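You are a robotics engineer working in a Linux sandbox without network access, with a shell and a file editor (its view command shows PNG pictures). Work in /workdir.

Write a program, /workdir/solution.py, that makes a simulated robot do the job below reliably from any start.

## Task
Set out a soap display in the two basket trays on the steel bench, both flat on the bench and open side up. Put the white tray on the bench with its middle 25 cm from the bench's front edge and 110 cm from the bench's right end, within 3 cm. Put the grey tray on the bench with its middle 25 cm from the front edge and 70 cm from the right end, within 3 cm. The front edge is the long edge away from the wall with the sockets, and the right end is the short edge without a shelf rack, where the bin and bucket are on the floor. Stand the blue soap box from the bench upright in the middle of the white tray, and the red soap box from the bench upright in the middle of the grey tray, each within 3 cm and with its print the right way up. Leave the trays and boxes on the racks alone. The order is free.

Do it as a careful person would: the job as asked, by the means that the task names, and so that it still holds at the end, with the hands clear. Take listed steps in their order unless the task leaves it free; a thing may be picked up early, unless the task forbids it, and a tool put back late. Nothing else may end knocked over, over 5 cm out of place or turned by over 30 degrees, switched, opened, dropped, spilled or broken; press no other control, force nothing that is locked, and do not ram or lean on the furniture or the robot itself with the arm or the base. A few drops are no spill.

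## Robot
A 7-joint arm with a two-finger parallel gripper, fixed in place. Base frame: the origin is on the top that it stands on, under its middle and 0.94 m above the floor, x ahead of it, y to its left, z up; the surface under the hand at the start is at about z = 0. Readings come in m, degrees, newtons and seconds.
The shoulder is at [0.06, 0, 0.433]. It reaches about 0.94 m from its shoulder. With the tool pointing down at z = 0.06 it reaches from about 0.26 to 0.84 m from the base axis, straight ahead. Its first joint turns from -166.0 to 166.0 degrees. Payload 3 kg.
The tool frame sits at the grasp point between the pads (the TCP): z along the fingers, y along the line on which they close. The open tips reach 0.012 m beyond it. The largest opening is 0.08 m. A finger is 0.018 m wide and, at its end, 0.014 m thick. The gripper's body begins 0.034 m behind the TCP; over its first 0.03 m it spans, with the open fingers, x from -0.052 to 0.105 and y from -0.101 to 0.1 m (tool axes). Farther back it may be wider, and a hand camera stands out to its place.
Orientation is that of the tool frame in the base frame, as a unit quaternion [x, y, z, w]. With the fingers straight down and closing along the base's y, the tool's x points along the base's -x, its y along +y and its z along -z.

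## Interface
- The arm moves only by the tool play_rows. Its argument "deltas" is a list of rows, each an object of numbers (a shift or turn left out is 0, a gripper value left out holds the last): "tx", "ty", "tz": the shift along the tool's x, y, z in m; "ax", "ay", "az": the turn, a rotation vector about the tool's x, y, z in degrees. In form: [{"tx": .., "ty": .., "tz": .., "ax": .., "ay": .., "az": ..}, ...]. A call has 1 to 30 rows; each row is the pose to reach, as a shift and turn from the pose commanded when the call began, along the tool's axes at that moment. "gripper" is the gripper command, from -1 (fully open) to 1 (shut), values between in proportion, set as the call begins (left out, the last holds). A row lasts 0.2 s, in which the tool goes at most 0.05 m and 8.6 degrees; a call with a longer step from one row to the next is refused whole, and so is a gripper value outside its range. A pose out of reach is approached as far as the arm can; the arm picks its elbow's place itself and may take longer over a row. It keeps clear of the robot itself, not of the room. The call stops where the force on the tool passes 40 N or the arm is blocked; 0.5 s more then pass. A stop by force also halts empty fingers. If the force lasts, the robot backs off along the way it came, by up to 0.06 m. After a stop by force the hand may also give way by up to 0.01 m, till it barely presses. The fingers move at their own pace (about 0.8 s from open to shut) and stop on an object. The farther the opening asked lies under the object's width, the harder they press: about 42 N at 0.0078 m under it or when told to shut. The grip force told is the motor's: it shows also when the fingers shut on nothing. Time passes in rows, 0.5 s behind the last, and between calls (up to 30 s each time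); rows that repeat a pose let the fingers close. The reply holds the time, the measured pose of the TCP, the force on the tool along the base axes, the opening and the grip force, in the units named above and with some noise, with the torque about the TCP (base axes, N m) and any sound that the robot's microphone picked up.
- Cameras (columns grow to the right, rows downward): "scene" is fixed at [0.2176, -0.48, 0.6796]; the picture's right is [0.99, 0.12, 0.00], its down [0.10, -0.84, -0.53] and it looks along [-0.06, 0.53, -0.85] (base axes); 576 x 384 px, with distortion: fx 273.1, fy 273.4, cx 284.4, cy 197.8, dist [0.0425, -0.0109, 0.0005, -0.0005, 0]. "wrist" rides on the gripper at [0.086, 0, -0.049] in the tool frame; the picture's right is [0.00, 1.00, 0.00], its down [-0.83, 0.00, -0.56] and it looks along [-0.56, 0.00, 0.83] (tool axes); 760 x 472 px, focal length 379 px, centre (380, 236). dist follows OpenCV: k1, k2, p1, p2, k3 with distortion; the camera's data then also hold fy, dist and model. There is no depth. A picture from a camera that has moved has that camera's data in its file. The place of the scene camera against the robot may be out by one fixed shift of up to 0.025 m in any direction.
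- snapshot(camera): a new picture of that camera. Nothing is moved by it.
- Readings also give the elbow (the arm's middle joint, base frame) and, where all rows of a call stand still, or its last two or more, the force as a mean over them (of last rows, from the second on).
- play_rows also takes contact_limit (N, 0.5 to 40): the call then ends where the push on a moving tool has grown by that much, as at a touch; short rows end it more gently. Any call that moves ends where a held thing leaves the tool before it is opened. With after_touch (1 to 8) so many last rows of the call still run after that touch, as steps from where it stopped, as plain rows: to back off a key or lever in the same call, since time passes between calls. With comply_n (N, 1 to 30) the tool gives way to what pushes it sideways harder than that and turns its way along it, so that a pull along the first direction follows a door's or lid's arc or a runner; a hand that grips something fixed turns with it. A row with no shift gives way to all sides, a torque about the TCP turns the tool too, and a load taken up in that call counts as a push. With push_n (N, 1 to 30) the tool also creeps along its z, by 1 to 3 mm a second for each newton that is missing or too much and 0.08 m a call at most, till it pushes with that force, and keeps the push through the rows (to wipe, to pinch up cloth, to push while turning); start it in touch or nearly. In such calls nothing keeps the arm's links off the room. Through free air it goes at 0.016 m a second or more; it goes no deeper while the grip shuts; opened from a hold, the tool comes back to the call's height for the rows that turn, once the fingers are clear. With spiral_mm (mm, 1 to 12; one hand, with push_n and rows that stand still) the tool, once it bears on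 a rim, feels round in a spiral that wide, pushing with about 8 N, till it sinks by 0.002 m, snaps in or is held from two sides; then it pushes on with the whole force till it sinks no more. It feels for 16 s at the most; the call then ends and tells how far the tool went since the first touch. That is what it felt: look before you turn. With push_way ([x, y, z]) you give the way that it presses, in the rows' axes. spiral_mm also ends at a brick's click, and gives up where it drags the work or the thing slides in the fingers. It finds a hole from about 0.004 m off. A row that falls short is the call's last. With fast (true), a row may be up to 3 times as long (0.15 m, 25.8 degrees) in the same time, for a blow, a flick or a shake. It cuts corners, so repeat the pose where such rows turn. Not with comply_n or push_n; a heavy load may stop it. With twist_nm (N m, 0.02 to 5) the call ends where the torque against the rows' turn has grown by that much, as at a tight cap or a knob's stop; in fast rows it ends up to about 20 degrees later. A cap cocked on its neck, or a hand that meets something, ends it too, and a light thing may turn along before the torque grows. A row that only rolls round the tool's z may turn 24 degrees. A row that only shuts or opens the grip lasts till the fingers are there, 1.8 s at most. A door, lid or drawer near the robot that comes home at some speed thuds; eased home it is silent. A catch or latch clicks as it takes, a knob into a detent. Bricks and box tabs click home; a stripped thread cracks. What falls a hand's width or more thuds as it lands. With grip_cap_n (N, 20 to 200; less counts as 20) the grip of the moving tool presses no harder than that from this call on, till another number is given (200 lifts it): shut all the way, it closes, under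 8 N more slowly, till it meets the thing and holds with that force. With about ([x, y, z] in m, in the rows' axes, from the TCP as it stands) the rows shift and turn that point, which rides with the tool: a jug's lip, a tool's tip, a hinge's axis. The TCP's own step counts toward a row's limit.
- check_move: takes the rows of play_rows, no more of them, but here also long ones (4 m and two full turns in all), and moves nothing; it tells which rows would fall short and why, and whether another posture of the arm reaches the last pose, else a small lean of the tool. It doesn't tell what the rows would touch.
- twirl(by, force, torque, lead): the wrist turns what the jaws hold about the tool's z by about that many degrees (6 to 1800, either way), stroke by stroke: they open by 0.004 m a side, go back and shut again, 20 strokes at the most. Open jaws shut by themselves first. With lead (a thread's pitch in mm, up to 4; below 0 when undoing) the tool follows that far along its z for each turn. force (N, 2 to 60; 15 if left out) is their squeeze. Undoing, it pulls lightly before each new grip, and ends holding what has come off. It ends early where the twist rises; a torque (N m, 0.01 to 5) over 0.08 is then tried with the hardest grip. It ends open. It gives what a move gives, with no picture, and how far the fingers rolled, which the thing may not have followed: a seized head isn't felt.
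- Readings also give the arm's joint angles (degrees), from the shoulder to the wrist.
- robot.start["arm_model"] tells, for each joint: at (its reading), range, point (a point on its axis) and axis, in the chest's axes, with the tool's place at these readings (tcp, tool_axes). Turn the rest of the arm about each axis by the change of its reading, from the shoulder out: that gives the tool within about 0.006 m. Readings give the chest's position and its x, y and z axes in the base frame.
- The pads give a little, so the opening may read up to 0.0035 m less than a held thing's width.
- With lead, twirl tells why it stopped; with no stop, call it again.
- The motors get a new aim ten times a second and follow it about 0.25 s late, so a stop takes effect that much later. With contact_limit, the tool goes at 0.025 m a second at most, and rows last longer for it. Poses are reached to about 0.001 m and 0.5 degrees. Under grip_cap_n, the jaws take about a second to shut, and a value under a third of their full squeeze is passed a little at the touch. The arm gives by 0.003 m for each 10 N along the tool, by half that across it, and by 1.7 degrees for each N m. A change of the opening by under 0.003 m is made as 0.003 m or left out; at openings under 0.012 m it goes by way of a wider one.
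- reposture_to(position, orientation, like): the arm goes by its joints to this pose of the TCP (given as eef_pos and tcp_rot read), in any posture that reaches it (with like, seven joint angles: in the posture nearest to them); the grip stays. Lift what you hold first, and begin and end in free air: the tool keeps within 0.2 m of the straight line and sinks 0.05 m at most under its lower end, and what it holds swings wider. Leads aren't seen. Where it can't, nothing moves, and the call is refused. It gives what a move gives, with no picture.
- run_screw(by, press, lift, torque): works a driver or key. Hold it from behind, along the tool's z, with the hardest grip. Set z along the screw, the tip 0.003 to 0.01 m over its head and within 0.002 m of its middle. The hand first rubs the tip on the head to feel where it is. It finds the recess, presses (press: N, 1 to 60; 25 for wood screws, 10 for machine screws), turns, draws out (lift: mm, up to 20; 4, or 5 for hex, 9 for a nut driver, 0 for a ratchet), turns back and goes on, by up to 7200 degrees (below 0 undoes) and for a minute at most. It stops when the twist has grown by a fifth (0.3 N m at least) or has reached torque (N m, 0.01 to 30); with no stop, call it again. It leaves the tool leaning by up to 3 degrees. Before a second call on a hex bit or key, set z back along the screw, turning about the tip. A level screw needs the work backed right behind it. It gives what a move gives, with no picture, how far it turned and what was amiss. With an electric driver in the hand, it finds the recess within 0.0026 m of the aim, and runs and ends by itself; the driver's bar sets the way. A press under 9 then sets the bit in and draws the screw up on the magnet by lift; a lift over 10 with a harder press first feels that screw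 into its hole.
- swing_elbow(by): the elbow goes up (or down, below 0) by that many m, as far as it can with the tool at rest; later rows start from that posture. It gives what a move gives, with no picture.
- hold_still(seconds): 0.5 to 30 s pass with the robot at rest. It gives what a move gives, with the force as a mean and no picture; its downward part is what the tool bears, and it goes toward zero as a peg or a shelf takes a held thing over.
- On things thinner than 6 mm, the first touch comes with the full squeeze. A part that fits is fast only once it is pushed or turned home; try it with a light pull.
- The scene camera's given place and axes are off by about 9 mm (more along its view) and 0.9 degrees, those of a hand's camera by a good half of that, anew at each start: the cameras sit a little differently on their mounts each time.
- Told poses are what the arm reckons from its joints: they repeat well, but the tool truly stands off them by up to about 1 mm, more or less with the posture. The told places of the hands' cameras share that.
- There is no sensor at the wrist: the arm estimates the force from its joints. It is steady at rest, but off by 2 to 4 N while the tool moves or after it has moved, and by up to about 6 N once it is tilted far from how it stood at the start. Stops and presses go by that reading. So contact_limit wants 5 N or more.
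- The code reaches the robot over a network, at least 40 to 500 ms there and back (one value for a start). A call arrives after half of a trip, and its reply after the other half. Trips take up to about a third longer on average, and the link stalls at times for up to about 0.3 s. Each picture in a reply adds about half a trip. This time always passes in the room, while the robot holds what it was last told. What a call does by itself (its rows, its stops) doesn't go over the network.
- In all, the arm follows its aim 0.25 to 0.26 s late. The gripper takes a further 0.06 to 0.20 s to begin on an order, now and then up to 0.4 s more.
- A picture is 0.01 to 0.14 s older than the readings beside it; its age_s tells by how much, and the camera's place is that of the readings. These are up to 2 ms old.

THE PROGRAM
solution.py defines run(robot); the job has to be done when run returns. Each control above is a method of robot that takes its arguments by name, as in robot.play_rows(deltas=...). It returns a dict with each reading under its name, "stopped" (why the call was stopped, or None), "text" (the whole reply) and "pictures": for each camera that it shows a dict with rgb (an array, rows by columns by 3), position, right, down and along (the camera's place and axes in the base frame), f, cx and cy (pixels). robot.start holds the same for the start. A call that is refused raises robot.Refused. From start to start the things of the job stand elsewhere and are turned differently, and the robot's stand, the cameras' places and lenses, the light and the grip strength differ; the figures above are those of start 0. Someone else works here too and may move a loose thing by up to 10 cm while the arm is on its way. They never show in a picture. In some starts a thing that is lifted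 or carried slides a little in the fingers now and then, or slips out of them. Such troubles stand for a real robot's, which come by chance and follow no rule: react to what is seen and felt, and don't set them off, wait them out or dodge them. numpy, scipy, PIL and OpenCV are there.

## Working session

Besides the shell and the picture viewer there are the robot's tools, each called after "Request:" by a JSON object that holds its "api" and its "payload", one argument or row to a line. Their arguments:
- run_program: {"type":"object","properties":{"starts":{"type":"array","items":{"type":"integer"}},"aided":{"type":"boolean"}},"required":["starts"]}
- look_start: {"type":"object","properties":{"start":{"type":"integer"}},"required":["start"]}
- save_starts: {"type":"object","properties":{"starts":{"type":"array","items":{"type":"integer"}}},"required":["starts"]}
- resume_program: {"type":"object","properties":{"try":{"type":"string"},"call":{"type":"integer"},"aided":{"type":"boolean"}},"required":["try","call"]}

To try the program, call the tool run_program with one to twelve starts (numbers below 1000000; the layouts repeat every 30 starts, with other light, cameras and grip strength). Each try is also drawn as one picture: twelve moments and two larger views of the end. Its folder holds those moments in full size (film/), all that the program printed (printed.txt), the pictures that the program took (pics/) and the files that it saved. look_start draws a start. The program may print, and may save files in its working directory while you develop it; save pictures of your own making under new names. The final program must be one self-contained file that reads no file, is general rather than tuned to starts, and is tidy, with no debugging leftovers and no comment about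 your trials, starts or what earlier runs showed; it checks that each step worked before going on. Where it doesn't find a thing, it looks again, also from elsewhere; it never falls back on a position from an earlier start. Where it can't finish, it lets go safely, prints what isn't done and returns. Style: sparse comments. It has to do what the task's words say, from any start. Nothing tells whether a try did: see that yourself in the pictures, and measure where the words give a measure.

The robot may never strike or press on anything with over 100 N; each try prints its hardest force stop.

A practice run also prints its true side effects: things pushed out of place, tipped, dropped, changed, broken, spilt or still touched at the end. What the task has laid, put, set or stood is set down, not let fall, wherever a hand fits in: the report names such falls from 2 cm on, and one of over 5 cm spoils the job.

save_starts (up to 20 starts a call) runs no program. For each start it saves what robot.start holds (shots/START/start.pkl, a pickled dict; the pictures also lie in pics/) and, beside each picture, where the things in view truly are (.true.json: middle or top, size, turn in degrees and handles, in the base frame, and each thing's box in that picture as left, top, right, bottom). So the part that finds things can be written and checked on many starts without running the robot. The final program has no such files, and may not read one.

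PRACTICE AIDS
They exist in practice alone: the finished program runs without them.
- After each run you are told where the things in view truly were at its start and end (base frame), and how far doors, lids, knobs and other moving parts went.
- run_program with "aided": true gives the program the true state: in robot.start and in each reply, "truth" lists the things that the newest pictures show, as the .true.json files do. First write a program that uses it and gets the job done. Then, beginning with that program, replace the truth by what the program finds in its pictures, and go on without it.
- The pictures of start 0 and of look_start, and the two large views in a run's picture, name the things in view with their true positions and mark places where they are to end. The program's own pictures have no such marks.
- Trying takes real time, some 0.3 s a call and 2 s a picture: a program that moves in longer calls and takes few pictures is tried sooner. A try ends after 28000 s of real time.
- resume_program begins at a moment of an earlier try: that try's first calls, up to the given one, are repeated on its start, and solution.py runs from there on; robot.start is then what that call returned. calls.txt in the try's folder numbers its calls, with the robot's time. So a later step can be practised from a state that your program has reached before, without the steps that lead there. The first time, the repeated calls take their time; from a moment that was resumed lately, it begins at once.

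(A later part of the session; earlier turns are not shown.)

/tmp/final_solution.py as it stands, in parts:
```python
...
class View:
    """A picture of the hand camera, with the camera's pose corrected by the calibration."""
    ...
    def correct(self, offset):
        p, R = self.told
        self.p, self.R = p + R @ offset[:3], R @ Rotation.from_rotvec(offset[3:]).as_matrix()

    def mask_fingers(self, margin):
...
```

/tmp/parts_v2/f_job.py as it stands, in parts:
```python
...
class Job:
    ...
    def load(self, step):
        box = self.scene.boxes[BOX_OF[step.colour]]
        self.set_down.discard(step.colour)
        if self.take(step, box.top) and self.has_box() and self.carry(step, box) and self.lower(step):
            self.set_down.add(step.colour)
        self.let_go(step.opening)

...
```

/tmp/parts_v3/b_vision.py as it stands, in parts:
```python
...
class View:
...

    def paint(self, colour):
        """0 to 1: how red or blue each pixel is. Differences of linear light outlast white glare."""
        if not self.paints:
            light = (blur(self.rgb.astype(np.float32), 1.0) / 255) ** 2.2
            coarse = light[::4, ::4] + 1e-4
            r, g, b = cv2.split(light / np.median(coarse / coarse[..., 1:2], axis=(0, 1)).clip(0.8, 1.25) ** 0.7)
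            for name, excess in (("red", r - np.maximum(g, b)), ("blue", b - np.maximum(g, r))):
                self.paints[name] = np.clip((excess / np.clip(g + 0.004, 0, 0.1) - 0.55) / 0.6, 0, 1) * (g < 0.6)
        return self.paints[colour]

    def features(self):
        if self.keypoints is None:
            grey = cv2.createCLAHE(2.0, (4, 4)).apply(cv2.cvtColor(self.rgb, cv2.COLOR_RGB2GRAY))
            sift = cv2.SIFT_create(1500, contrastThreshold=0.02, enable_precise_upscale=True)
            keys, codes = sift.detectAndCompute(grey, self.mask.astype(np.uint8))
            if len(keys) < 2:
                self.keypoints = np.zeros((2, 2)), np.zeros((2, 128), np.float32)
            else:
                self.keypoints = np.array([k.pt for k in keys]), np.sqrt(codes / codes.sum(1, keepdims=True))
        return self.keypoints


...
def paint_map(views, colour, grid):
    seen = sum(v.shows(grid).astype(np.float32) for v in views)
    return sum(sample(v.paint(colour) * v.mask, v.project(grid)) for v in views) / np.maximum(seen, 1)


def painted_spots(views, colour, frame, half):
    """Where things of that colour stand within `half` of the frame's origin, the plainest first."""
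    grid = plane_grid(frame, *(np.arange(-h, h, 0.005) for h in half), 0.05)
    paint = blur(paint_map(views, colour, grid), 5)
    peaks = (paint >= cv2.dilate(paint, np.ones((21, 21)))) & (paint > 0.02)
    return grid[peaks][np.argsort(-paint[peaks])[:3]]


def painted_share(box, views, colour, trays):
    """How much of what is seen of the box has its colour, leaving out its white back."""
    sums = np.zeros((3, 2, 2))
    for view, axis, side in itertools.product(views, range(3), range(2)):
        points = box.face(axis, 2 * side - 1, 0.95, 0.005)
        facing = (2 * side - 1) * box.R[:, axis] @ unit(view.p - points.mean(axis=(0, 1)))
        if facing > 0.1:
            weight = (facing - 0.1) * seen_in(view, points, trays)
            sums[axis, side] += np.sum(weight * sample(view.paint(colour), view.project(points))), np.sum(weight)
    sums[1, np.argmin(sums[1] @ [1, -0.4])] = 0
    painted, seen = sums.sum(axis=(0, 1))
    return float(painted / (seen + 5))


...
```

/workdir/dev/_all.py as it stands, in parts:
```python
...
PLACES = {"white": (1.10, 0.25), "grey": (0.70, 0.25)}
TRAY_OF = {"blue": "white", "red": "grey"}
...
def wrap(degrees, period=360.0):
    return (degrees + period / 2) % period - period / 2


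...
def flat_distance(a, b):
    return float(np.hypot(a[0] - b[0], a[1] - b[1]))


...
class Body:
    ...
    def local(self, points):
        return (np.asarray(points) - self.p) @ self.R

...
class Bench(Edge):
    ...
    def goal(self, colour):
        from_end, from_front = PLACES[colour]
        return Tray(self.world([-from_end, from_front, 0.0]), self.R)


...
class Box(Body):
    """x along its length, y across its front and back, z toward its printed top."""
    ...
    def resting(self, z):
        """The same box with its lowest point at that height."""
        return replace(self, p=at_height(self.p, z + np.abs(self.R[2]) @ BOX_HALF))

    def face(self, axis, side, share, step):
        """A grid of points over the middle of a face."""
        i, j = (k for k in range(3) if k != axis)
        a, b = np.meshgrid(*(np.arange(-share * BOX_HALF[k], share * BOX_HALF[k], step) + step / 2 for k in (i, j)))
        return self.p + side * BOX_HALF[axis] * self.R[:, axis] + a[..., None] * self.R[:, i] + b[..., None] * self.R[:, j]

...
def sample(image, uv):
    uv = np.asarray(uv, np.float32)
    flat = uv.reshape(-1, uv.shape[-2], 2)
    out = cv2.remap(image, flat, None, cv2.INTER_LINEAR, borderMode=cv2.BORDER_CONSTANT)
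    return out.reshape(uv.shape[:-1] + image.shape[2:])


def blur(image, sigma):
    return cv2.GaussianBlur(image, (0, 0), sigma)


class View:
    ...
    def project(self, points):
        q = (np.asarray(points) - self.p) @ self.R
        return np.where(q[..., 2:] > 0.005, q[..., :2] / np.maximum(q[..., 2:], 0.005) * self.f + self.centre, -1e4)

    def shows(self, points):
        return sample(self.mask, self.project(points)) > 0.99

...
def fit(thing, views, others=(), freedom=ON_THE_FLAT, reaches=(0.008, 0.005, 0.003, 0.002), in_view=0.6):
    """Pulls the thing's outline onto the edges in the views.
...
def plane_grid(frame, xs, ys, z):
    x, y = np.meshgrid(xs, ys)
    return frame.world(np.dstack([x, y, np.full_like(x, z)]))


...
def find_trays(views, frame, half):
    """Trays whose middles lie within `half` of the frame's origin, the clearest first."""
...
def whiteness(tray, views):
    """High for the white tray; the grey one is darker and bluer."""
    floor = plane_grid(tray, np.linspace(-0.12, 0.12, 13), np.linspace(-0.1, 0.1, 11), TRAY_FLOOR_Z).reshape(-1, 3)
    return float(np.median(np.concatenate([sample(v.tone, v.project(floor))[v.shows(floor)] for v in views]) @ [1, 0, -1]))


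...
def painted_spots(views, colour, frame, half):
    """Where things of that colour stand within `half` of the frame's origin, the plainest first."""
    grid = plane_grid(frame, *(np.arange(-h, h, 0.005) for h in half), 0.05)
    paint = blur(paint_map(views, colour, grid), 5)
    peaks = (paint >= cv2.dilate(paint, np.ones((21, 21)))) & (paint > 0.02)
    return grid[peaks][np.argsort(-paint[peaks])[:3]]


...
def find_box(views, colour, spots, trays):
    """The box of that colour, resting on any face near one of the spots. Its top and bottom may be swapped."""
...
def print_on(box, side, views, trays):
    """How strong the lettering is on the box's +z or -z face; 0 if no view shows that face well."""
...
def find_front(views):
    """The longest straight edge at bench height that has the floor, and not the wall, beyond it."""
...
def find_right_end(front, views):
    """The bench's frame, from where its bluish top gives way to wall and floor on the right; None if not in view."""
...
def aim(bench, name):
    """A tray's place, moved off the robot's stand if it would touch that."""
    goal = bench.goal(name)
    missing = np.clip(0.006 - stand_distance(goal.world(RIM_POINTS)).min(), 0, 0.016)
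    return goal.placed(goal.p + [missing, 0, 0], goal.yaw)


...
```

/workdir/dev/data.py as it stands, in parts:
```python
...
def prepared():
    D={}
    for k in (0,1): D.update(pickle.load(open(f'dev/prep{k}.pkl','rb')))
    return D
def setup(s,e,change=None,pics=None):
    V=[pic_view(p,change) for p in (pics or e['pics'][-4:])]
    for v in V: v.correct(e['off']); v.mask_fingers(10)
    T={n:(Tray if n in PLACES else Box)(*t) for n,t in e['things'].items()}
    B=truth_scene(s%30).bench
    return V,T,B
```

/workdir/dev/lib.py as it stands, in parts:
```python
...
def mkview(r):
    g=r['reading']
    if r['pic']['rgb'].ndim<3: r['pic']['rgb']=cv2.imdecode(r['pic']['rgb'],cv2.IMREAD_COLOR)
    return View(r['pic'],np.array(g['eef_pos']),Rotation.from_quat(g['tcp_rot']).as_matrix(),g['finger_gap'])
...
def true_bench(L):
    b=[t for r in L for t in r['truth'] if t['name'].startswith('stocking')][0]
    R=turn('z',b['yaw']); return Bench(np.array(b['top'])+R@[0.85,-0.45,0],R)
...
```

View /workdir/view/a.png

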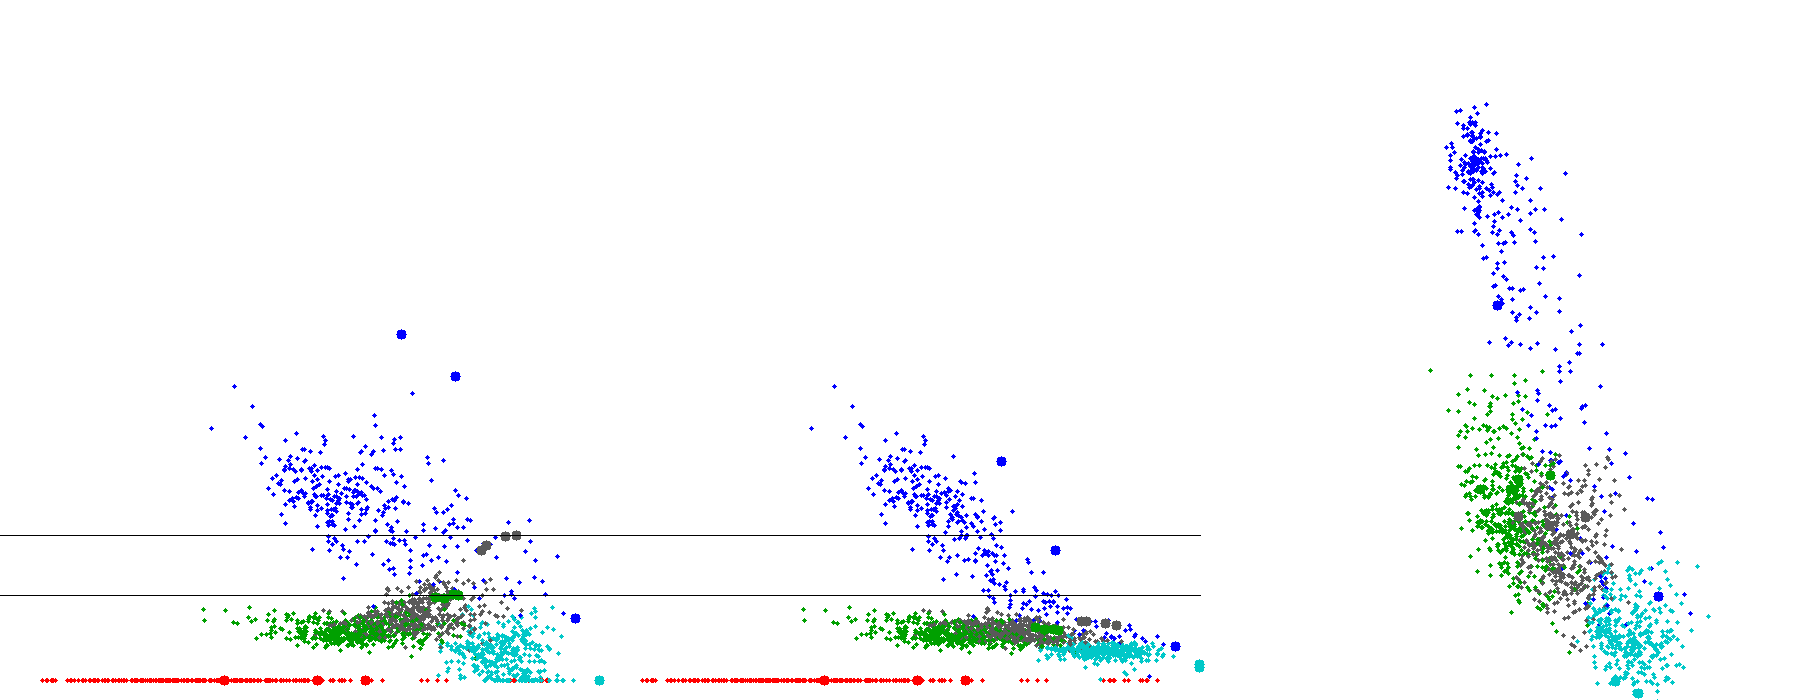

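```bash
cd /workdir; cat > dev/e2e.py <<'E'
exec(open('dev/data.py').read())
if os.environ.get('PATCH'): exec(open(os.environ['PATCH']).read())
def aug(gain,r,b,sigma=0,noise=0):
    def f(rgb):
        x=((rgb.astype(np.float32)/255)**2.2*gain*np.float32([r,1,b])).clip(0,1)**(1/2.2)*255
        if sigma: x=blur(x,sigma)
        if noise: x=x+np.random.default_rng(0).normal(0,noise,x.shape)
        return x.clip(0,255).round().astype(np.uint8)
    return f
AUG={'plain':None,'brightblue':aug(1.9,.88,1.15),'brightwarm':aug(1.9,1.2,.85),'darkblue':aug(.4,.85,1.2,0,2),'darkwarm':aug(.4,1.2,.8,0,2),'soft':aug(1,1,1,1.0,4)}
def check(V,T,B):
    area=Body(np.mean([B.goal(c).p for c in PLACES],axis=0)+B.R@[0,0.05,0],B.R); bad=[]; q={}
    trays=find_trays(V,area,(0.45,0.25))[:2]
    if len(trays)<2: bad.append('trays')
    else:
        w=sorted(trays,key=lambda t:-whiteness(t,V))
        for n,t in zip(PLACES,w):
            q[n]=t.quality
            if flat_distance(t.p,T[n].p)>0.006: bad.append(f'{n} off {flat_distance(t.p,T[n].p):.3f}')
    for n in TRAY_OF:
        b=find_box(V,n,painted_spots(V,n,area,(0.6,0.32)),trays)
        q[n]=b.quality if b else 0
        if not b: bad.append(f'{n} none')
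        elif flat_distance(b.p,T[n].p)>0.006 or not b.upright: bad.append(f'{n} {"WRONG" if b.quality>0.56 else "missed"} {flat_distance(b.p,T[n].p):.3f} q{b.quality:.2f}')
        elif b.quality<0.56: bad.append(f'{n} weak {b.quality:.2f}')
    return bad,q
if __name__=='x' and len(sys.argv)>1:
    part,stride=map(int,sys.argv[1].split('/')); D=prepared(); Q={}
    for name in sys.argv[3:]:
        n=nb=0; t0=time.time(); Q=[]
        for i,(s,e) in enumerate(sorted(D.items())):
            if i%stride!=part and not(s==18233 and part==0): continue
            V,T,B=setup(s,e,AUG[name],e['pics'][-2:] if sys.argv[2]=='two' else None)
            if sys.argv[2]=='end':
                if s in (9233,18233): continue
                P=sorted(glob.glob(os.path.dirname(e['pics'][0])+'/*_wrist.png'))[-2:]
                V0=setup(s,e,None,P)[0]; T={c:fit(aim(B,c),V0,reaches=(.015,.008,.005,.003,.002)) for c in PLACES}
                for c in TRAY_OF: T[c]=fit(Box(T[TRAY_OF[c]].p,T[TRAY_OF[c]].R).resting(.0015),V0,list(T.values()))
                if min(t.quality for t in T.values())<0.6: continue
                V=setup(s,e,AUG[name],P)[0]
            bad,q=check(V,T,B); n+=1; nb+=bool(bad); Q.append([q.get(k,0) for k in('white','grey','blue','red')])
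            if bad: print(' ',name,s,bad,flush=True)
        print(name,'bad',nb,'of',n,'q10',np.percentile(Q,10,axis=0).round(2),round(time.time()-t0),'s',flush=True)
E
cat > dev/sep.py <<'E'
S=pickle=None
import pickle,numpy as np
exec(open('dev/e2e.py').read().split("if __name__")[0])
D=prepared()
def measure(light,mode):
    coarse=light[::4,::4]+1e-4
    lo,hi,pw,pc,k=mode
    cast=np.median(coarse/coarse[...,1:2],axis=(0,1)).clip(lo,hi)**pw
    cap=k*np.percentile(coarse[...,1],pc) if pc else k
    return cast,cap
MODES=[(.8,1.25,.7,0,.1),(.8,1.25,.7,50,.75),(.8,1.25,.7,30,1.1),(.7,1.5,.7,30,1.1),(.6,1.7,.7,30,1.1),(.6,1.7,.7,30,1.5),(.6,1.7,.85,30,1.1),(.6,1.7,.85,30,1.5),(.6,1.7,.7,20,1.6)]
R={}
for s,e in sorted(D.items())[::2]:
  for an in ('plain','brightblue','darkwarm'):
    V,T,B=setup(s,e,AUG[an])
    for v in V:
        light=(blur(v.rgb.astype(np.float32),1.0)/255)**2.2; P={}
        for n,t in T.items():
            pts=(t.face(2,1,0.9,0.004) if n in TRAY_OF else plane_grid(t,np.linspace(-.12,.12,25),np.linspace(-.1,.1,21),0.003)).reshape(-1,3)
            ok=v.shows(pts)
            if ok.mean()>0.5: P[n]=sample(light,v.project(pts))[ok]
        for m in MODES:
            cast,cap=measure(light,m)
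            for n,x in P.items():
                r,g,b=(x/cast).T
                ex=r-np.maximum(g,b) if n=='red' else b-np.maximum(g,r)
                R.setdefault((m,an,n),[]).append(np.median(ex/np.clip(g+.004,0,cap)))
for m in MODES:
    print(m)
    for an in ('plain','brightblue','darkwarm'):
        print('   %-10s'%an,'blue',np.percentile(R[m,an,'blue'],[2,10,25,50]).round(2),'red',np.percentile(R[m,an,'red'],[2,10]).round(2),'grey',np.percentile(R[m,an,'grey'],[50,95,100]).round(2),'white',np.percentile(R[m,an,'white'],[95,100]).round(2))
E
export OMP_NUM_THREADS=1; (python3 dev/e2e.py 0/4 four plain brightblue darkwarm > /tmp/e0.txt 2>&1 &); python3 dev/sep.py; sleep 100; cat /tmp/e0.txt
```

```text
(0.8, 1.25, 0.7, 0, 0.1)
   plain      blue [0.53 0.81 1.18 1.43] red [2.41 6.07] grey [0.4  0.66 0.75] white [0.27 0.42]
   brightblue blue [-0.87  1.85  2.4   2.87] red [1.92 6.82] grey [1.31 2.06 2.34] white [1.24 1.42]
   darkwarm   blue [-0.01  0.24  0.52  1.  ] red [1.53 6.45] grey [0.09 0.18 0.23] white [-0.07 -0.06]
(0.8, 1.25, 0.7, 50, 0.75)
   plain      blue [0.38 0.75 1.14 1.4 ] red [3.   5.82] grey [0.37 0.78 1.35] white [0.31 0.95]
   brightblue blue [-0.27  0.8   1.41  1.74] red [1.26 4.54] grey [0.68 1.33 2.01] white [0.87 2.38]
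   darkwarm   blue [-0.02  0.49  0.9   1.14] red [4.26 6.55] grey [0.17 0.28 0.46] white [-0.13 -0.09]
(0.8, 1.25, 0.7, 30, 1.1)
   plain      blue [0.49 0.95 1.32 1.53] red [3.46 6.07] grey [0.45 0.92 1.42] white [0.37 1.  ]
   brightblue blue [-0.33  1.04  1.57  1.91] red [1.43 4.54] grey [0.82 1.53 2.11] white [1.13 2.5 ]
   darkwarm   blue [-0.03  0.63  1.02  1.28] red [4.86 6.68] grey [0.2  0.4  0.57] white [-0.17 -0.12]
(0.7, 1.5, 0.7, 30, 1.1)
   plain      blue [0.46 0.94 1.23 1.49] red [4.15 6.4 ] grey [0.37 0.6  0.85] white [0.13 0.16]
   brightblue blue [-0.67  0.79  1.35  1.63] red [2.22 5.44] grey [0.52 0.97 1.48] white [0.31 1.12]
   darkwarm   blue [-0.08  0.63  1.02  1.28] red [5.25 6.7 ] grey [0.2  0.39 0.57] white [-0.18 -0.12]
(0.6, 1.7, 0.7, 30, 1.1)
   plain      blue [0.46 0.94 1.23 1.49] red [4.46 6.72] grey [0.37 0.59 0.81] white [0.13 0.16]
   brightblue blue [-0.73  0.79  1.33  1.61] red [3.29 6.26] grey [0.47 0.76 1.08] white [0.29 0.38]
   darkwarm   blue [-0.08  0.63  1.02  1.28] red [5.25 6.7 ] grey [0.2  0.39 0.57] white [-0.18 -0.12]
(0.6, 1.7, 0.7, 30, 1.5)
   plain      blue [0.33 0.69 0.94 1.32] red [3.28 6.5 ] grey [0.27 0.43 0.6 ] white [0.09 0.12]
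   brightblue blue [-0.54  0.58  1.06  1.43] red [2.41 6.17] grey [0.35 0.55 0.79] white [0.21 0.28]
   darkwarm   blue [-0.06  0.46  0.8   1.1 ] red [3.87 6.55] grey [0.15 0.29 0.42] white [-0.13 -0.09]
(0.6, 1.7, 0.85, 30, 1.1)
   plain      blue [0.19 0.74 1.1  1.4 ] red [5.28 7.14] grey [0.25 0.49 0.68] white [0.02 0.08]
   brightblue blue [-1.04  0.67  1.16  1.47] red [4.11 6.93] grey [0.32 0.56 0.75] white [0.07 0.12]
   darkwarm   blue [-0.17  0.6   1.03  1.29] red [5.48 7.04] grey [0.16 0.4  0.56] white [-0.19 -0.1 ]
(0.6, 1.7, 0.85, 30, 1.5)
   plain      blue [0.14 0.54 0.87 1.21] red [3.9  7.01] grey [0.18 0.36 0.5 ] white [0.02 0.06]
   brightblue blue [-0.76  0.49  0.91  1.28] red [3.02 6.86] grey [0.23 0.41 0.55] white [0.05 0.09]
   darkwarm   blue [-0.12  0.44  0.78  1.11] red [4.07 6.78] grey [0.12 0.29 0.41] white [-0.14 -0.08]
(0.6, 1.7, 0.7, 20, 1.6)
   plain      blue [0.52 0.99 1.25 1.5 ] red [4.4  6.75] grey [0.36 0.61 0.87] white [0.13 0.18]
   brightblue blue [-0.83  0.88  1.39  1.65] red [3.21 6.26] grey [0.48 0.81 1.2 ] white [0.31 0.39]
   darkwarm   blue [-0.09  0.67  1.07  1.29] red [4.89 6.7 ] grey [0.2  0.41 0.61] white [-0.19 -0.15]
  plain 18233 ['blue missed 0.860 q0.21']
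plain bad 1 of 31 q10 [0.88 0.87 0.8  0.81] 94 s
  brightblue 10 ['blue missed 0.474 q0.36']
  brightblue 23 ['blue missed 0.560 q0.30']
  brightblue 27 ['blue missed 0.424 q0.31']
  brightblue 32 ['blue missed 0.261 q0.34']
  brightblue 47 ['blue missed 0.020 q0.48']
  brightblue 120 ['blue missed 0.317 q0.33']
  brightblue 244 ['blue missed 0.390 q0.34']
```

```bash
cd /workdir; sleep 60; cat /tmp/e0.txt | tail -14; pkill -f e2e.py; python3 - <<'E'
p='parts/b_vision.py'; s=open(p).read()
old=s[s.index('    def paint(self, colour):'):s.index('    def features(self):')]
new='''    def paint(self, colour):
        """0 to 1: how red or blue each pixel is, whatever the exposure and cast. Differences of light outlast glare."""
        if not self.paints:
            light = (blur(self.rgb.astype(np.float32), 1.0) / 255) ** 2.2
            coarse = light[::4, ::4] + 1e-4
            r, g, b = cv2.split(light / np.median(coarse / coarse[..., 1:2], axis=(0, 1)).clip(0.6, 1.7) ** 0.85)
            level = np.minimum(g + 0.004, 1.3 * np.percentile(coarse[..., 1], 30))
            for name, excess in (("red", r - 1.4 * np.maximum(g, b)), ("blue", b - np.maximum(g, r))):
                self.paints[name] = np.clip((excess / level - 0.45) / 0.5, 0, 1) * (g < 0.6)
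        return self.paints[colour]

'''
s=s.replace(old,new)
old=s[s.index('def painted_spots('):s.index('def painted_share(')]
new='''def painted_spots(views, colour, frame, half):
    """Where box-sized patches of that colour lie within `half` of the frame's origin, the plainest first."""
    grid = plane_grid(frame, *(np.arange(-h, h, 0.005) for h in half), 0.05)
    paint = paint_map(views, colour, grid)
    patch = blur(paint, 5) - blur(paint, 14)
    peaks = (patch >= cv2.dilate(patch, np.ones((21, 21)))) & (patch > 0.015)
    return grid[peaks][np.argsort(-patch[peaks])[:6]]


'''
s=s.replace(old,new)
open(p,'w').write(s)
E
export OMP_NUM_THREADS=1; (timeout 500 python3 dev/e2e.py 0/4 four plain brightblue darkwarm > /tmp/e0.txt 2>&1 &); timeout 500 python3 dev/e2e.py 1/4 two plain brightwarm darkblue soft > /tmp/e1.txt 2>&1; sleep 20; cat /tmp/e0.txt /tmp/e1.txt
```

```text
  brightblue 3198 ['blue missed 0.296 q0.28']
  brightblue 6133 ['blue missed 0.848 q0.22']
  brightblue 6265 ['blue missed 0.394 q0.33']
  brightblue 9068 ['blue missed 0.480 q0.36']
  brightblue 9200 ['blue missed 0.337 q0.32']
  brightblue 12000 ['blue missed 0.305 q0.32']
  brightblue 12372 ['blue missed 0.535 q0.36']
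  brightblue 15067 ['blue missed 0.371 q0.33']
  brightblue 15199 ['blue missed 0.332 q0.32']
  brightblue 18002 ['blue missed 0.414 q0.38']
  brightblue 18134 ['blue missed 0.427 q0.37']
  brightblue 18233 ['blue missed 0.623 q0.23']
  brightblue 18266 ['blue missed 0.470 q0.30']
brightblue bad 24 of 31 q10 [0.86 0.86 0.3  0.79] 93 s
plain bad 0 of 31 q10 [0.88 0.87 0.8  0.81] 104 s
brightblue bad 0 of 31 q10 [0.86 0.86 0.78 0.8 ] 118 s
darkwarm bad 0 of 31 q10 [0.88 0.86 0.79 0.81] 111 s
plain bad 0 of 30 q10 [0.84 0.87 0.74 0.84] 85 s
brightwarm bad 0 of 30 q10 [0.83 0.87 0.72 0.83] 83 s
darkblue bad 0 of 30 q10 [0.86 0.88 0.78 0.83] 88 s
  soft 151 ['blue weak 0.54']
  soft 647 ['red weak 0.50']
soft bad 2 of 30 q10 [0.69 0.73 0.67 0.77] 92 s
```

```bash
cd /workdir; cat parts/c_bench.py; cat > dev/fallen.py <<'E'
exec(open('dev/e2e.py').read().split("if __name__")[0])
names=sys.argv[1:]; tot={}
for d in sorted(glob.glob('runs/*/log.pkl')):
    if int(d.split('/')[1][:3])<14: continue
    L=pickle.load(open(d,'rb'))
    if not L or not L[0].get('truth'): continue
    for i in range(len(L)-1):
        a,b=L[i:i+2]
        if not('overviews' in a['tag'] and 'overviews' in b['tag'] and b['call']-a['call']<=4 and a.get('offset') is not None): continue
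        T={tuple(t['centre']):t for r in (a,b) for t in r['truth'] if t['name']=='soap box'}
        odd=[t for t in T.values() if t['tilt']>80 and t['centre'][2]>0]
        if not odd: continue
        B=true_bench(L); area=Body(np.mean([B.goal(c).p for c in PLACES],axis=0)+B.R@[0,0.05,0],B.R); res=[]
        for name in names:
            V=[]
            for r in (a,b):
                rgb=cv2.imdecode(r['pic']['rgb'],cv2.IMREAD_COLOR) if r['pic']['rgb'].ndim<3 else r['pic']['rgb']
                v=mkview({**r,'pic':{**r['pic'],'rgb':AUG[name](rgb) if AUG[name] else rgb}}); v.correct(r['offset']); v.mask_fingers(8); V.append(v)
            trays=find_trays(V,area,(0.45,0.25))[:2]
            F=[find_box(V,n,painted_spots(V,n,area,(0.6,0.32)),trays) for n in TRAY_OF]
            q=max([f.quality for f in F if f and np.linalg.norm(f.p-odd[0]['centre'])<0.008],default=0)
            wrong=any(f and f.quality>0.56 and min(np.linalg.norm(f.p-c) for c in T)>0.008 for f in F)
            res.append(f'{q:.2f}'+'!'*wrong)
        print(d[5:-8],i,odd[0]['centre'],odd[0]['tilt'],*res,flush=True)
E
cat > /tmp/oldpaint.py <<'E'
_s=open('/tmp/final_solution.py').read()
import textwrap
exec(textwrap.dedent(_s[_s.index('    def paint(self, colour):'):_s.index('    def features(self):')])); View.paint=paint
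exec(_s[_s.index('def painted_spots('):_s.index('def painted_share(')])
E
export OMP_NUM_THREADS=1; (PATCH=/tmp/oldpaint.py timeout 560 python3 dev/fallen.py plain > /tmp/f0.txt 2>&1; timeout 300 python3 dev/e2e.py 2/4 end plain brightblue > /tmp/e0.txt 2>&1 ) & timeout 560 python3 dev/fallen.py plain brightblue darkwarm > /tmp/f1.txt 2>&1; wait; paste <(awk '{print $NF}' /tmp/f0.txt) /tmp/f1.txt; cat /tmp/e0.txt
```

```text
# ---------------------------------------------------------------- the bench

def floor_beyond(edge, views):
    """How well the views agree on what lies just beyond the edge, if it is taken to be the floor."""
    grid = plane_grid(edge, np.arange(edge.span[0] - 0.8, edge.span[1] + 0.8, 0.008),
                      np.arange(-1.4, 0.0, 0.008), FLOOR_Z)
    total, squares, count = np.zeros((3,) + grid.shape[:2])
    for view in views:
        crossing = edge.local(view.p + (grid - view.p) * view.p[2] / (view.p[2] - FLOOR_Z))
        seen = view.shows(grid) & (crossing[..., 1] < -0.01) & (crossing[..., 1] > -0.5)
        seen = cv2.erode(seen.astype(np.uint8), np.ones((11, 11)))
        light = sample(view.tone, view.project(grid))[..., 0]
        detail = np.clip(blur(light, 1.2) - blur(light, 2.5), -0.01, 0.01) * seen
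        total, squares, count = total + detail, squares + detail ** 2, count + seen
    return float(np.sum(total ** 2 - squares) / (np.sum((count - 1) * squares) + 0.002))


def find_front(views):
    """The longest straight edge at bench height that has the floor, and not the wall, beyond it."""
    cell = 0.007
    grid = plane_grid(Body(np.zeros(3), np.eye(3)), np.arange(-0.6, 1.4, cell), np.arange(-1.3, 1.3, cell), 0.0)
    field = direction_field(views, grid)
    strength = np.linalg.norm(field, axis=2)
    clear = strength > 0.2
    points, strength = grid[clear], strength[clear]
    normal = np.degrees(np.arctan2(field[clear, 1], field[clear, 0])) / 2
    lines = []
    for angle in np.arange(0, 360, 0.5):
        along = np.abs(wrap(normal - angle, 180)) < 8
        offset = points[along] @ turn("z", angle)[:, 0]
        votes, bins = np.histogram(offset, np.arange(0.0, 1.0, cell), weights=strength[along])
        votes = np.convolve(votes, [0.5, 1, 0.5], "same")
        lines.append((votes.max(), angle, bins[votes.argmax()] + cell / 2))
    edges = []
    for votes, angle, offset in sorted(lines, reverse=True):
        if len(edges) < 4 and all(abs(wrap(angle - e.yaw + 90)) > 15 for _, e in edges):
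            edge = Edge(turn("z", angle)[:, 0] * offset, turn("z", angle + 90))
            local = edge.local(points)
            on_it = (np.abs(local[:, 1]) < 1.5 * cell) & (np.abs(wrap(normal - angle, 180)) < 8)
            if on_it.sum() > 50:
                edge = replace(edge, span=tuple(np.percentile(local[on_it, 0], (1, 99))))
                edges.append((votes * np.clip(floor_beyond(edge, views), 0.03, 0.5), edge))
    if not edges:
        return None
    edge = fit(max(edges, key=lambda e: e[0])[1], views, reaches=(0.015, 0.008, 0.005, 0.003))
    return edge if edge.quality > 0.35 and np.ptp(edge.span) > 0.6 else None


def find_right_end(front, views):
    """The bench's frame, from where its bluish top gives way to wall and floor on the right; None if not in view."""
    cell = 0.005
    xs, ys = np.arange(-1.0, 2.0, cell), np.arange(-0.1, 0.65, cell)
    grid = plane_grid(front, xs, ys, 0.0)
    count = sum(v.shows(grid).astype(np.float32) for v in views)
    tone = sum(sample(v.tone, v.project(grid)) * v.shows(grid)[..., None] for v in views)
    blueness = (tone[..., 2] / 2.0 - tone[..., 1] / 1.5) / np.maximum(count, 1)
    known = (count > 0) & (np.linalg.norm(grid, axis=2) > 0.25)
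    known_front = known & (xs > front.span[0]) & (xs < front.span[1])
    inner, outer = known_front & (ys > 0.02)[:, None], known_front & (ys < -0.03)[:, None]
    if not inner.any() or not outer.any():
        return None
    top, floor = np.percentile(blueness[inner], 65), np.median(blueness[outer])
    known &= (ys > 0.02)[:, None]
    share = (blueness - floor) / max(top - floor, 0.03)
    is_top = np.clip((share - 0.55) * 5, -1, 1) * (known & (blueness < top + 0.25))
    end = np.argmax(np.cumsum(is_top.sum(axis=0)))
    if xs[end] < 0 or -is_top[:, end + 4:end + 24].sum() * cell ** 2 < 0.012:
        return None
    across = (np.maximum(direction_field(views, grid)[..., 0], 0) * known).sum(axis=0)
    end += np.argmax(across[end - 8:end + 9]) - 8
    bench = Bench(front.world([xs[end], 0, 0]), front.R, span=(front.span[0] - xs[end], -0.02))
    above = [v for v in views if bench.local(v.p)[1] > 0.02]
    return fit(bench, above or views) if across[end] * cell > 0.12 else None


0.80	014_start15 18 [0.79, -0.066, 0.03] 90 0.80 0.77 0.80
0.78	014_start15 21 [0.79, -0.066, 0.03] 90 0.78 0.74 0.80
0.81	014_start15 24 [0.79, -0.067, 0.065] 90 0.81 0.80 0.80
0.88	014_start15 30 [0.672, -0.037, 0.065] 90 0.88 0.88 0.88
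0.69	014_start18 12 [0.396, -0.193, 0.033] 90 0.69 0.67 0.67
0.84	014_start18 15 [0.321, -0.347, 0.03] 90 0.85 0.85 0.81
0.94	014_start18 18 [0.32, -0.344, 0.065] 90 0.94 0.94 0.91
0.76	014_start18 24 [0.32, -0.347, 0.065] 90 0.79 0.78 0.74
0.94	014_start19 15 [0.388, 0.019, 0.033] 90 0.95 0.92 0.95
0.96	014_start19 18 [0.362, 0.066, 0.033] 90 0.96 0.94 0.94
0.59	014_start19 21 [0.361, 0.065, 0.068] 90 0.60 0.60 0.52
0.98	014_start19 27 [0.362, 0.067, 0.041] 180 0.99 0.99 0.98
0.84	014_start19 33 [0.361, 0.067, 0.068] 90 0.84 0.84 0.84
0.97	014_start19 39 [0.364, 0.04, 0.068] 90 0.97 0.98 0.97
0.86	014_start7 12 [0.463, -0.138, 0.033] 90 0.85 0.86 0.86
0.91	014_start7 15 [0.406, -0.212, 0.033] 90 0.90 0.90 0.90
0.93	014_start7 18 [0.405, -0.214, 0.068] 90 0.93 0.93 0.92
0.94	014_start7 24 [0.432, -0.188, 0.068] 90 0.94 0.94 0.94
0.91	014_start7 30 [0.425, -0.163, 0.068] 90 0.90 0.90 0.91
0.00	015_start21 12 [0.424, 0.032, 0.03] 90 0.00 0.00 0.00
0.73	015_start21 13 [0.424, 0.032, 0.03] 90 0.72 0.79 0.52
0.00	015_start21 14 [0.424, 0.032, 0.03] 90 0.57 0.74 0.00
0.82	015_start21 15 [0.424, 0.032, 0.03] 90 0.82 0.83 0.81
0.94	015_start21 16 [0.424, 0.032, 0.03] 90 0.94 0.94 0.92
0.00	015_start21 19 [0.424, 0.032, 0.03] 90 0.00 0.00 0.00
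0.86	015_start21 20 [0.424, 0.032, 0.03] 90 0.86 0.88 0.72
0.86	015_start21 21 [0.424, 0.032, 0.03] 90 0.86 0.88 0.71
0.80	015_start21 24 [0.424, 0.035, 0.065] 90 0.85 0.85 0.85
0.94	015_start22 12 [0.385, 0.147, 0.033] 90 0.96 0.95 0.92
0.93	015_start22 15 [0.385, 0.147, 0.033] 90 0.94 0.93 0.93
0.95	015_start22 18 [0.385, 0.147, 0.033] 90 0.96 0.94 0.95
0.62	015_start23 12 [0.396, 0.223, 0.033] 90 0.61 0.59 0.60
0.79	015_start23 15 [0.397, 0.222, 0.068] 90 0.79 0.80 0.79
0.88	015_start23 20 [0.343, 0.245, 0.068] 90 0.88 0.89 0.89
0.85	015_start25 12 [0.41, 0.093, 0.033] 90 0.86 0.85 0.87
0.65	015_start25 15 [0.375, 0.158, 0.033] 90 0.66 0.65 0.67
0.85	015_start25 18 [0.375, 0.16, 0.068] 90 0.85 0.85 0.82
0.88	015_start25 23 [0.402, 0.181, 0.068] 90 0.89 0.89 0.86
0.89	015_start36 15 [0.54, 0.58, 0.03] 90 0.89 0.87 0.89
0.89	015_start36 18 [0.54, 0.58, 0.03] 90 0.89 0.89 0.87
0.89	015_start36 21 [0.537, 0.582, 0.065] 90 0.84 0.86 0.83
0.92	015_start36 26 [0.391, 0.492, 0.065] 90 0.91 0.92 0.90
0.95	016_start22 9 [0.385, 0.147, 0.033] 90 0.96 0.94 0.94
0.83	016_start22 12 [0.569, -0.019, 0.03] 90 0.78 0.77 0.77
0.82	016_start22 15 [0.569, -0.017, 0.065] 90 0.86 0.86 0.79
0.85	016_start22 20 [0.571, -0.02, 0.065] 90 0.85 0.87 0.80
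0.91	017_start28 15 [0.41, 0.077, 0.033] 90 0.90 0.90 0.88
0.65	017_start28 18 [0.395, 0.146, 0.033] 90 0.65 0.65 0.65
0.83	017_start28 21 [0.396, 0.144, 0.068] 90 0.83 0.83 0.83
0.90	017_start29 18 [0.74, -0.03, 0.03] 90 0.90 0.91 0.89
0.93	017_start29 21 [0.526, -0.071, 0.03] 90 0.92 0.91 0.92
0.94	017_start29 24 [0.527, -0.068, 0.065] 90 0.94 0.93 0.94
0.82	017_start31 12 [0.461, 0.188, 0.033] 90 0.82 0.82 0.82
0.96	017_start31 15 [0.357, 0.385, 0.03] 90 0.96 0.94 0.96
0.95	017_start31 18 [0.374, 0.381, 0.065] 90 0.95 0.95 0.95
0.91	017_start31 23 [0.36, 0.382, 0.065] 90 0.91 0.91 0.90
0.84	017_start42 24 [0.528, 0.563, 0.03] 90 0.85 0.85 0.82
0.85	017_start42 27 [0.528, 0.563, 0.03] 90 0.86 0.86 0.83
0.91	017_start42 30 [0.526, 0.567, 0.065] 90 0.91 0.92 0.89
0.91	
0.90	
0.74	
0.80	
0.93	
0.91	
0.92	
0.87	
0.81	
0.82	
0.90	
0.96	
0.97	
0.67	
0.98	
0.88	
0.87	
0.88	
0.93	
0.84	
0.89	
0.88	
0.92	
0.88	
0.83	
plain bad 0 of 28 q10 [0.86 0.8  0.8  0.9 ] 90 s
brightblue bad 0 of 28 q10 [0.85 0.79 0.78 0.88] 110 s
```

```bash
cd /workdir; cat > dev/benchaug.py <<'E'
exec(open('dev/e2e.py').read().split("if __name__")[0])
part,stride=map(int,sys.argv[1].split('/')); D=prepared()
for name in sys.argv[2:]:
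    n=nb=0; t0=time.time(); PR=[]; W=[]
    for i,(s,e) in enumerate(sorted(D.items())):
        if i%stride!=part and not(s==18233 and part==0): continue
        V,T,B=setup(s,e,AUG[name],e['pics']); bad=[]
        front=find_front(V[:5])
        if not front or abs(wrap(front.yaw-B.yaw))>1 or abs(B.local(front.p)[1])>0.012: bad.append('front '+(str((front.p,front.yaw)) if front else 'None'))
        else:
            for k,vs in (('early',V[:-4]),('all',V)):
                b=find_right_end(front,vs)
                if not b: bad.append(k+' None')
                elif flat_distance(b.p,B.p)>0.015: bad.append(f'{k} off {B.local(b.p)}')
        trays=[T[c] for c in PLACES]
        PR.append([print_on(T[c],1,V[-2:],trays) for c in TRAY_OF]); W.append(whiteness(trays[0],V[-2:])-whiteness(trays[1],V[-2:]))
        n+=1; nb+=bool(bad)
        if bad: print(' ',name,s,bad,flush=True)
    print(name,'bad',nb,'of',n,'print',np.percentile(PR,[0,10,50],axis=0).T.round(3).tolist(),'white',np.min(W).round(2),round(time.time()-t0),'s',flush=True)
E
export OMP_NUM_THREADS=1; (timeout 560 python3 dev/benchaug.py 0/4 plain brightblue darkwarm > /tmp/e0.txt 2>&1 ) & timeout 560 python3 dev/benchaug.py 1/4 brightwarm darkblue soft > /tmp/e1.txt 2>&1; wait; cat /tmp/e0.txt /tmp/e1.txt
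```

```text
  plain 6133 ['front (array([ 0.001, -0.131,  0.   ]), 0.17624221850298827)']
plain bad 1 of 31 print [[0.013, 0.026, 0.078], [0.072, 0.086, 0.11]] white 0.37 35 s
  brightblue 6133 ['front (array([ 0.001, -0.131,  0.   ]), 0.17610249697896202)']
brightblue bad 1 of 31 print [[0.006, 0.014, 0.067], [0.052, 0.082, 0.104]] white 0.38 35 s
  darkwarm 6133 ['front (array([ 0.001, -0.131,  0.   ]), 0.18006783825435338)']
darkwarm bad 1 of 31 print [[0.013, 0.025, 0.075], [0.069, 0.082, 0.103]] white 0.36 38 s
  brightwarm 523 ['front (array([ 0.001, -0.13 ,  0.   ]), 0.22351862108859855)']
brightwarm bad 1 of 30 print [[0.001, 0.034, 0.083], [0.061, 0.07, 0.107]] white 0.27 37 s
  darkblue 523 ['front (array([ 0.001, -0.13 ,  0.   ]), 0.22569772669652158)']
darkblue bad 1 of 30 print [[0.013, 0.037, 0.083], [0.061, 0.074, 0.103]] white 0.37 39 s
  soft 523 ['front (array([ 0.001, -0.13 ,  0.   ]), 0.2251547841966999)']
soft bad 1 of 30 print [[0.012, 0.029, 0.07], [0.051, 0.059, 0.084]] white 0.39 38 s
```

Request:
{"api": "save_starts", "payload": {
  "starts": [20023,20024,20025,20026,20027,20028,20029,20030,20031,20032,20033,20034,20035,20036,20037,20038,20039,20040,20041,20042]
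}}

```text
shots/20023: start.pkl, pics/000_scene.true.json, pics/000_wrist.true.json
shots/20024: start.pkl, pics/000_scene.true.json, pics/000_wrist.true.json
shots/20025: start.pkl, pics/000_scene.true.json, pics/000_wrist.true.json
shots/20026: start.pkl, pics/000_scene.true.json, pics/000_wrist.true.json
shots/20027: start.pkl, pics/000_scene.true.json, pics/000_wrist.true.json
shots/20028: start.pkl, pics/000_scene.true.json, pics/000_wrist.true.json
shots/20029: start.pkl, pics/000_scene.true.json, pics/000_wrist.true.json
shots/20030: start.pkl, pics/000_scene.true.json, pics/000_wrist.true.json
shots/20031: start.pkl, pics/000_scene.true.json, pics/000_wrist.true.json
shots/20032: start.pkl, pics/000_scene.true.json, pics/000_wrist.true.json
shots/20033: start.pkl, pics/000_scene.true.json, pics/000_wrist.true.json
shots/20034: start.pkl, pics/000_scene.true.json, pics/000_wrist.true.json
shots/20035: start.pkl, pics/000_scene.true.json, pics/000_wrist.true.json
shots/20036: start.pkl, pics/000_scene.true.json, pics/000_wrist.true.json
shots/20037: start.pkl, pics/000_scene.true.json, pics/000_wrist.true.json
shots/20038: start.pkl, pics/000_scene.true.json, pics/000_wrist.true.json
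shots/20039: start.pkl, pics/000_scene.true.json, pics/000_wrist.true.json
shots/20040: start.pkl, pics/000_scene.true.json, pics/000_wrist.true.json
shots/20041: start.pkl, pics/000_scene.true.json, pics/000_wrist.true.json
shots/20042: start.pkl, pics/000_scene.true.json, pics/000_wrist.true.json
```

Request:
{"api": "save_starts", "payload": {
  "starts": [20043,20044,20045,20046,20047,20048,20049,20050,20051,20052,20053,20054,20055,20056,20057,20058,20059,20060,20061,20062]
}}

```text
shots/20043: start.pkl, pics/000_scene.true.json, pics/000_wrist.true.json
shots/20044: start.pkl, pics/000_scene.true.json, pics/000_wrist.true.json
shots/20045: start.pkl, pics/000_scene.true.json, pics/000_wrist.true.json
shots/20046: start.pkl, pics/000_scene.true.json, pics/000_wrist.true.json
shots/20047: start.pkl, pics/000_scene.true.json, pics/000_wrist.true.json
shots/20048: start.pkl, pics/000_scene.true.json, pics/000_wrist.true.json
shots/20049: start.pkl, pics/000_scene.true.json, pics/000_wrist.true.json
shots/20050: start.pkl, pics/000_scene.true.json, pics/000_wrist.true.json
shots/20051: start.pkl, pics/000_scene.true.json, pics/000_wrist.true.json
shots/20052: start.pkl, pics/000_scene.true.json, pics/000_wrist.true.json
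shots/20053: start.pkl, pics/000_scene.true.json, pics/000_wrist.true.json
shots/20054: start.pkl, pics/000_scene.true.json, pics/000_wrist.true.json
shots/20055: start.pkl, pics/000_scene.true.json, pics/000_wrist.true.json
shots/20056: start.pkl, pics/000_scene.true.json, pics/000_wrist.true.json
shots/20057: start.pkl, pics/000_scene.true.json, pics/000_wrist.true.json
shots/20058: start.pkl, pics/000_scene.true.json, pics/000_wrist.true.json
shots/20059: start.pkl, pics/000_scene.true.json, pics/000_wrist.true.json
shots/20060: start.pkl, pics/000_scene.true.json, pics/000_wrist.true.json
shots/20061: start.pkl, pics/000_scene.true.json, pics/000_wrist.true.json
shots/20062: start.pkl, pics/000_scene.true.json, pics/000_wrist.true.json
```

Request:
{"api": "save_starts", "payload": {
  "starts": [20063,20064,20065,20066,20067,20068,20069,20070,20071,20072,20073,20074,20075,20076,20077,20078,20079,20080,20081,20082]
}}

```text
shots/20063: start.pkl, pics/000_scene.true.json, pics/000_wrist.true.json
shots/20064: start.pkl, pics/000_scene.true.json, pics/000_wrist.true.json
shots/20065: start.pkl, pics/000_scene.true.json, pics/000_wrist.true.json
shots/20066: start.pkl, pics/000_scene.true.json, pics/000_wrist.true.json
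shots/20067: start.pkl, pics/000_scene.true.json, pics/000_wrist.true.json
shots/20068: start.pkl, pics/000_scene.true.json, pics/000_wrist.true.json
shots/20069: start.pkl, pics/000_scene.true.json, pics/000_wrist.true.json
shots/20070: start.pkl, pics/000_scene.true.json, pics/000_wrist.true.json
shots/20071: start.pkl, pics/000_scene.true.json, pics/000_wrist.true.json
shots/20072: start.pkl, pics/000_scene.true.json, pics/000_wrist.true.json
shots/20073: start.pkl, pics/000_scene.true.json, pics/000_wrist.true.json
shots/20074: start.pkl, pics/000_scene.true.json, pics/000_wrist.true.json
shots/20075: start.pkl, pics/000_scene.true.json, pics/000_wrist.true.json
shots/20076: start.pkl, pics/000_scene.true.json, pics/000_wrist.true.json
shots/20077: start.pkl, pics/000_scene.true.json, pics/000_wrist.true.json
shots/20078: start.pkl, pics/000_scene.true.json, pics/000_wrist.true.json
shots/20079: start.pkl, pics/000_scene.true.json, pics/000_wrist.true.json
shots/20080: start.pkl, pics/000_scene.true.json, pics/000_wrist.true.json
shots/20081: start.pkl, pics/000_scene.true.json, pics/000_wrist.true.json
shots/20082: start.pkl, pics/000_scene.true.json, pics/000_wrist.true.json
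```

Request:
{"api": "save_starts", "payload": {
  "starts": [20083,20084,20085,20086,20087,20088,20089,20090,20091,20092,20093,20094,20095,20096,20097,20098,20099,20100,20101,20102]
}}

```text
shots/20083: start.pkl, pics/000_scene.true.json, pics/000_wrist.true.json
shots/20084: start.pkl, pics/000_scene.true.json, pics/000_wrist.true.json
shots/20085: start.pkl, pics/000_scene.true.json, pics/000_wrist.true.json
shots/20086: start.pkl, pics/000_scene.true.json, pics/000_wrist.true.json
shots/20087: start.pkl, pics/000_scene.true.json, pics/000_wrist.true.json
shots/20088: start.pkl, pics/000_scene.true.json, pics/000_wrist.true.json
shots/20089: start.pkl, pics/000_scene.true.json, pics/000_wrist.true.json
shots/20090: start.pkl, pics/000_scene.true.json, pics/000_wrist.true.json
shots/20091: start.pkl, pics/000_scene.true.json, pics/000_wrist.true.json
shots/20092: start.pkl, pics/000_scene.true.json, pics/000_wrist.true.json
shots/20093: start.pkl, pics/000_scene.true.json, pics/000_wrist.true.json
shots/20094: start.pkl, pics/000_scene.true.json, pics/000_wrist.true.json
shots/20095: start.pkl, pics/000_scene.true.json, pics/000_wrist.true.json
shots/20096: start.pkl, pics/000_scene.true.json, pics/000_wrist.true.json
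shots/20097: start.pkl, pics/000_scene.true.json, pics/000_wrist.true.json
shots/20098: start.pkl, pics/000_scene.true.json, pics/000_wrist.true.json
shots/20099: start.pkl, pics/000_scene.true.json, pics/000_wrist.true.json
shots/20100: start.pkl, pics/000_scene.true.json, pics/000_wrist.true.json
shots/20101: start.pkl, pics/000_scene.true.json, pics/000_wrist.true.json
shots/20102: start.pkl, pics/000_scene.true.json, pics/000_wrist.true.json
```

Request:
{"api": "save_starts", "payload": {
  "starts": [20103,20104,20105,20106,20107,20108,20109,20110,20111,20112,20113,20114,20115,20116,20117,20118,20119,20120,20121,20122]
}}

```text
shots/20103: start.pkl, pics/000_scene.true.json, pics/000_wrist.true.json
shots/20104: start.pkl, pics/000_scene.true.json, pics/000_wrist.true.json
shots/20105: start.pkl, pics/000_scene.true.json, pics/000_wrist.true.json
shots/20106: start.pkl, pics/000_scene.true.json, pics/000_wrist.true.json
shots/20107: start.pkl, pics/000_scene.true.json, pics/000_wrist.true.json
shots/20108: start.pkl, pics/000_scene.true.json, pics/000_wrist.true.json
shots/20109: start.pkl, pics/000_scene.true.json, pics/000_wrist.true.json
shots/20110: start.pkl, pics/000_scene.true.json, pics/000_wrist.true.json
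shots/20111: start.pkl, pics/000_scene.true.json, pics/000_wrist.true.json
shots/20112: start.pkl, pics/000_scene.true.json, pics/000_wrist.true.json
shots/20113: start.pkl, pics/000_scene.true.json, pics/000_wrist.true.json
shots/20114: start.pkl, pics/000_scene.true.json, pics/000_wrist.true.json
shots/20115: start.pkl, pics/000_scene.true.json, pics/000_wrist.true.json
shots/20116: start.pkl, pics/000_scene.true.json, pics/000_wrist.true.json
shots/20117: start.pkl, pics/000_scene.true.json, pics/000_wrist.true.json
shots/20118: start.pkl, pics/000_scene.true.json, pics/000_wrist.true.json
shots/20119: start.pkl, pics/000_scene.true.json, pics/000_wrist.true.json
shots/20120: start.pkl, pics/000_scene.true.json, pics/000_wrist.true.json
shots/20121: start.pkl, pics/000_scene.true.json, pics/000_wrist.true.json
shots/20122: start.pkl, pics/000_scene.true.json, pics/000_wrist.true.json
```

Request:
{"api": "save_starts", "payload": {
  "starts": [20123,20124,20125,20126,20127,20128,20129,20130,20131,20132,20133,20134,20135,20136,20137,20138,20139,20140,20141,20142]
}}

```text
shots/20123: start.pkl, pics/000_scene.true.json, pics/000_wrist.true.json
shots/20124: start.pkl, pics/000_scene.true.json, pics/000_wrist.true.json
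shots/20125: start.pkl, pics/000_scene.true.json, pics/000_wrist.true.json
shots/20126: start.pkl, pics/000_scene.true.json, pics/000_wrist.true.json
shots/20127: start.pkl, pics/000_scene.true.json, pics/000_wrist.true.json
shots/20128: start.pkl, pics/000_scene.true.json, pics/000_wrist.true.json
shots/20129: start.pkl, pics/000_scene.true.json, pics/000_wrist.true.json
shots/20130: start.pkl, pics/000_scene.true.json, pics/000_wrist.true.json
shots/20131: start.pkl, pics/000_scene.true.json, pics/000_wrist.true.json
shots/20132: start.pkl, pics/000_scene.true.json, pics/000_wrist.true.json
shots/20133: start.pkl, pics/000_scene.true.json, pics/000_wrist.true.json
shots/20134: start.pkl, pics/000_scene.true.json, pics/000_wrist.true.json
shots/20135: start.pkl, pics/000_scene.true.json, pics/000_wrist.true.json
shots/20136: start.pkl, pics/000_scene.true.json, pics/000_wrist.true.json
shots/20137: start.pkl, pics/000_scene.true.json, pics/000_wrist.true.json
shots/20138: start.pkl, pics/000_scene.true.json, pics/000_wrist.true.json
shots/20139: start.pkl, pics/000_scene.true.json, pics/000_wrist.true.json
shots/20140: start.pkl, pics/000_scene.true.json, pics/000_wrist.true.json
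shots/20141: start.pkl, pics/000_scene.true.json, pics/000_wrist.true.json
shots/20142: start.pkl, pics/000_scene.true.json, pics/000_wrist.true.json
```

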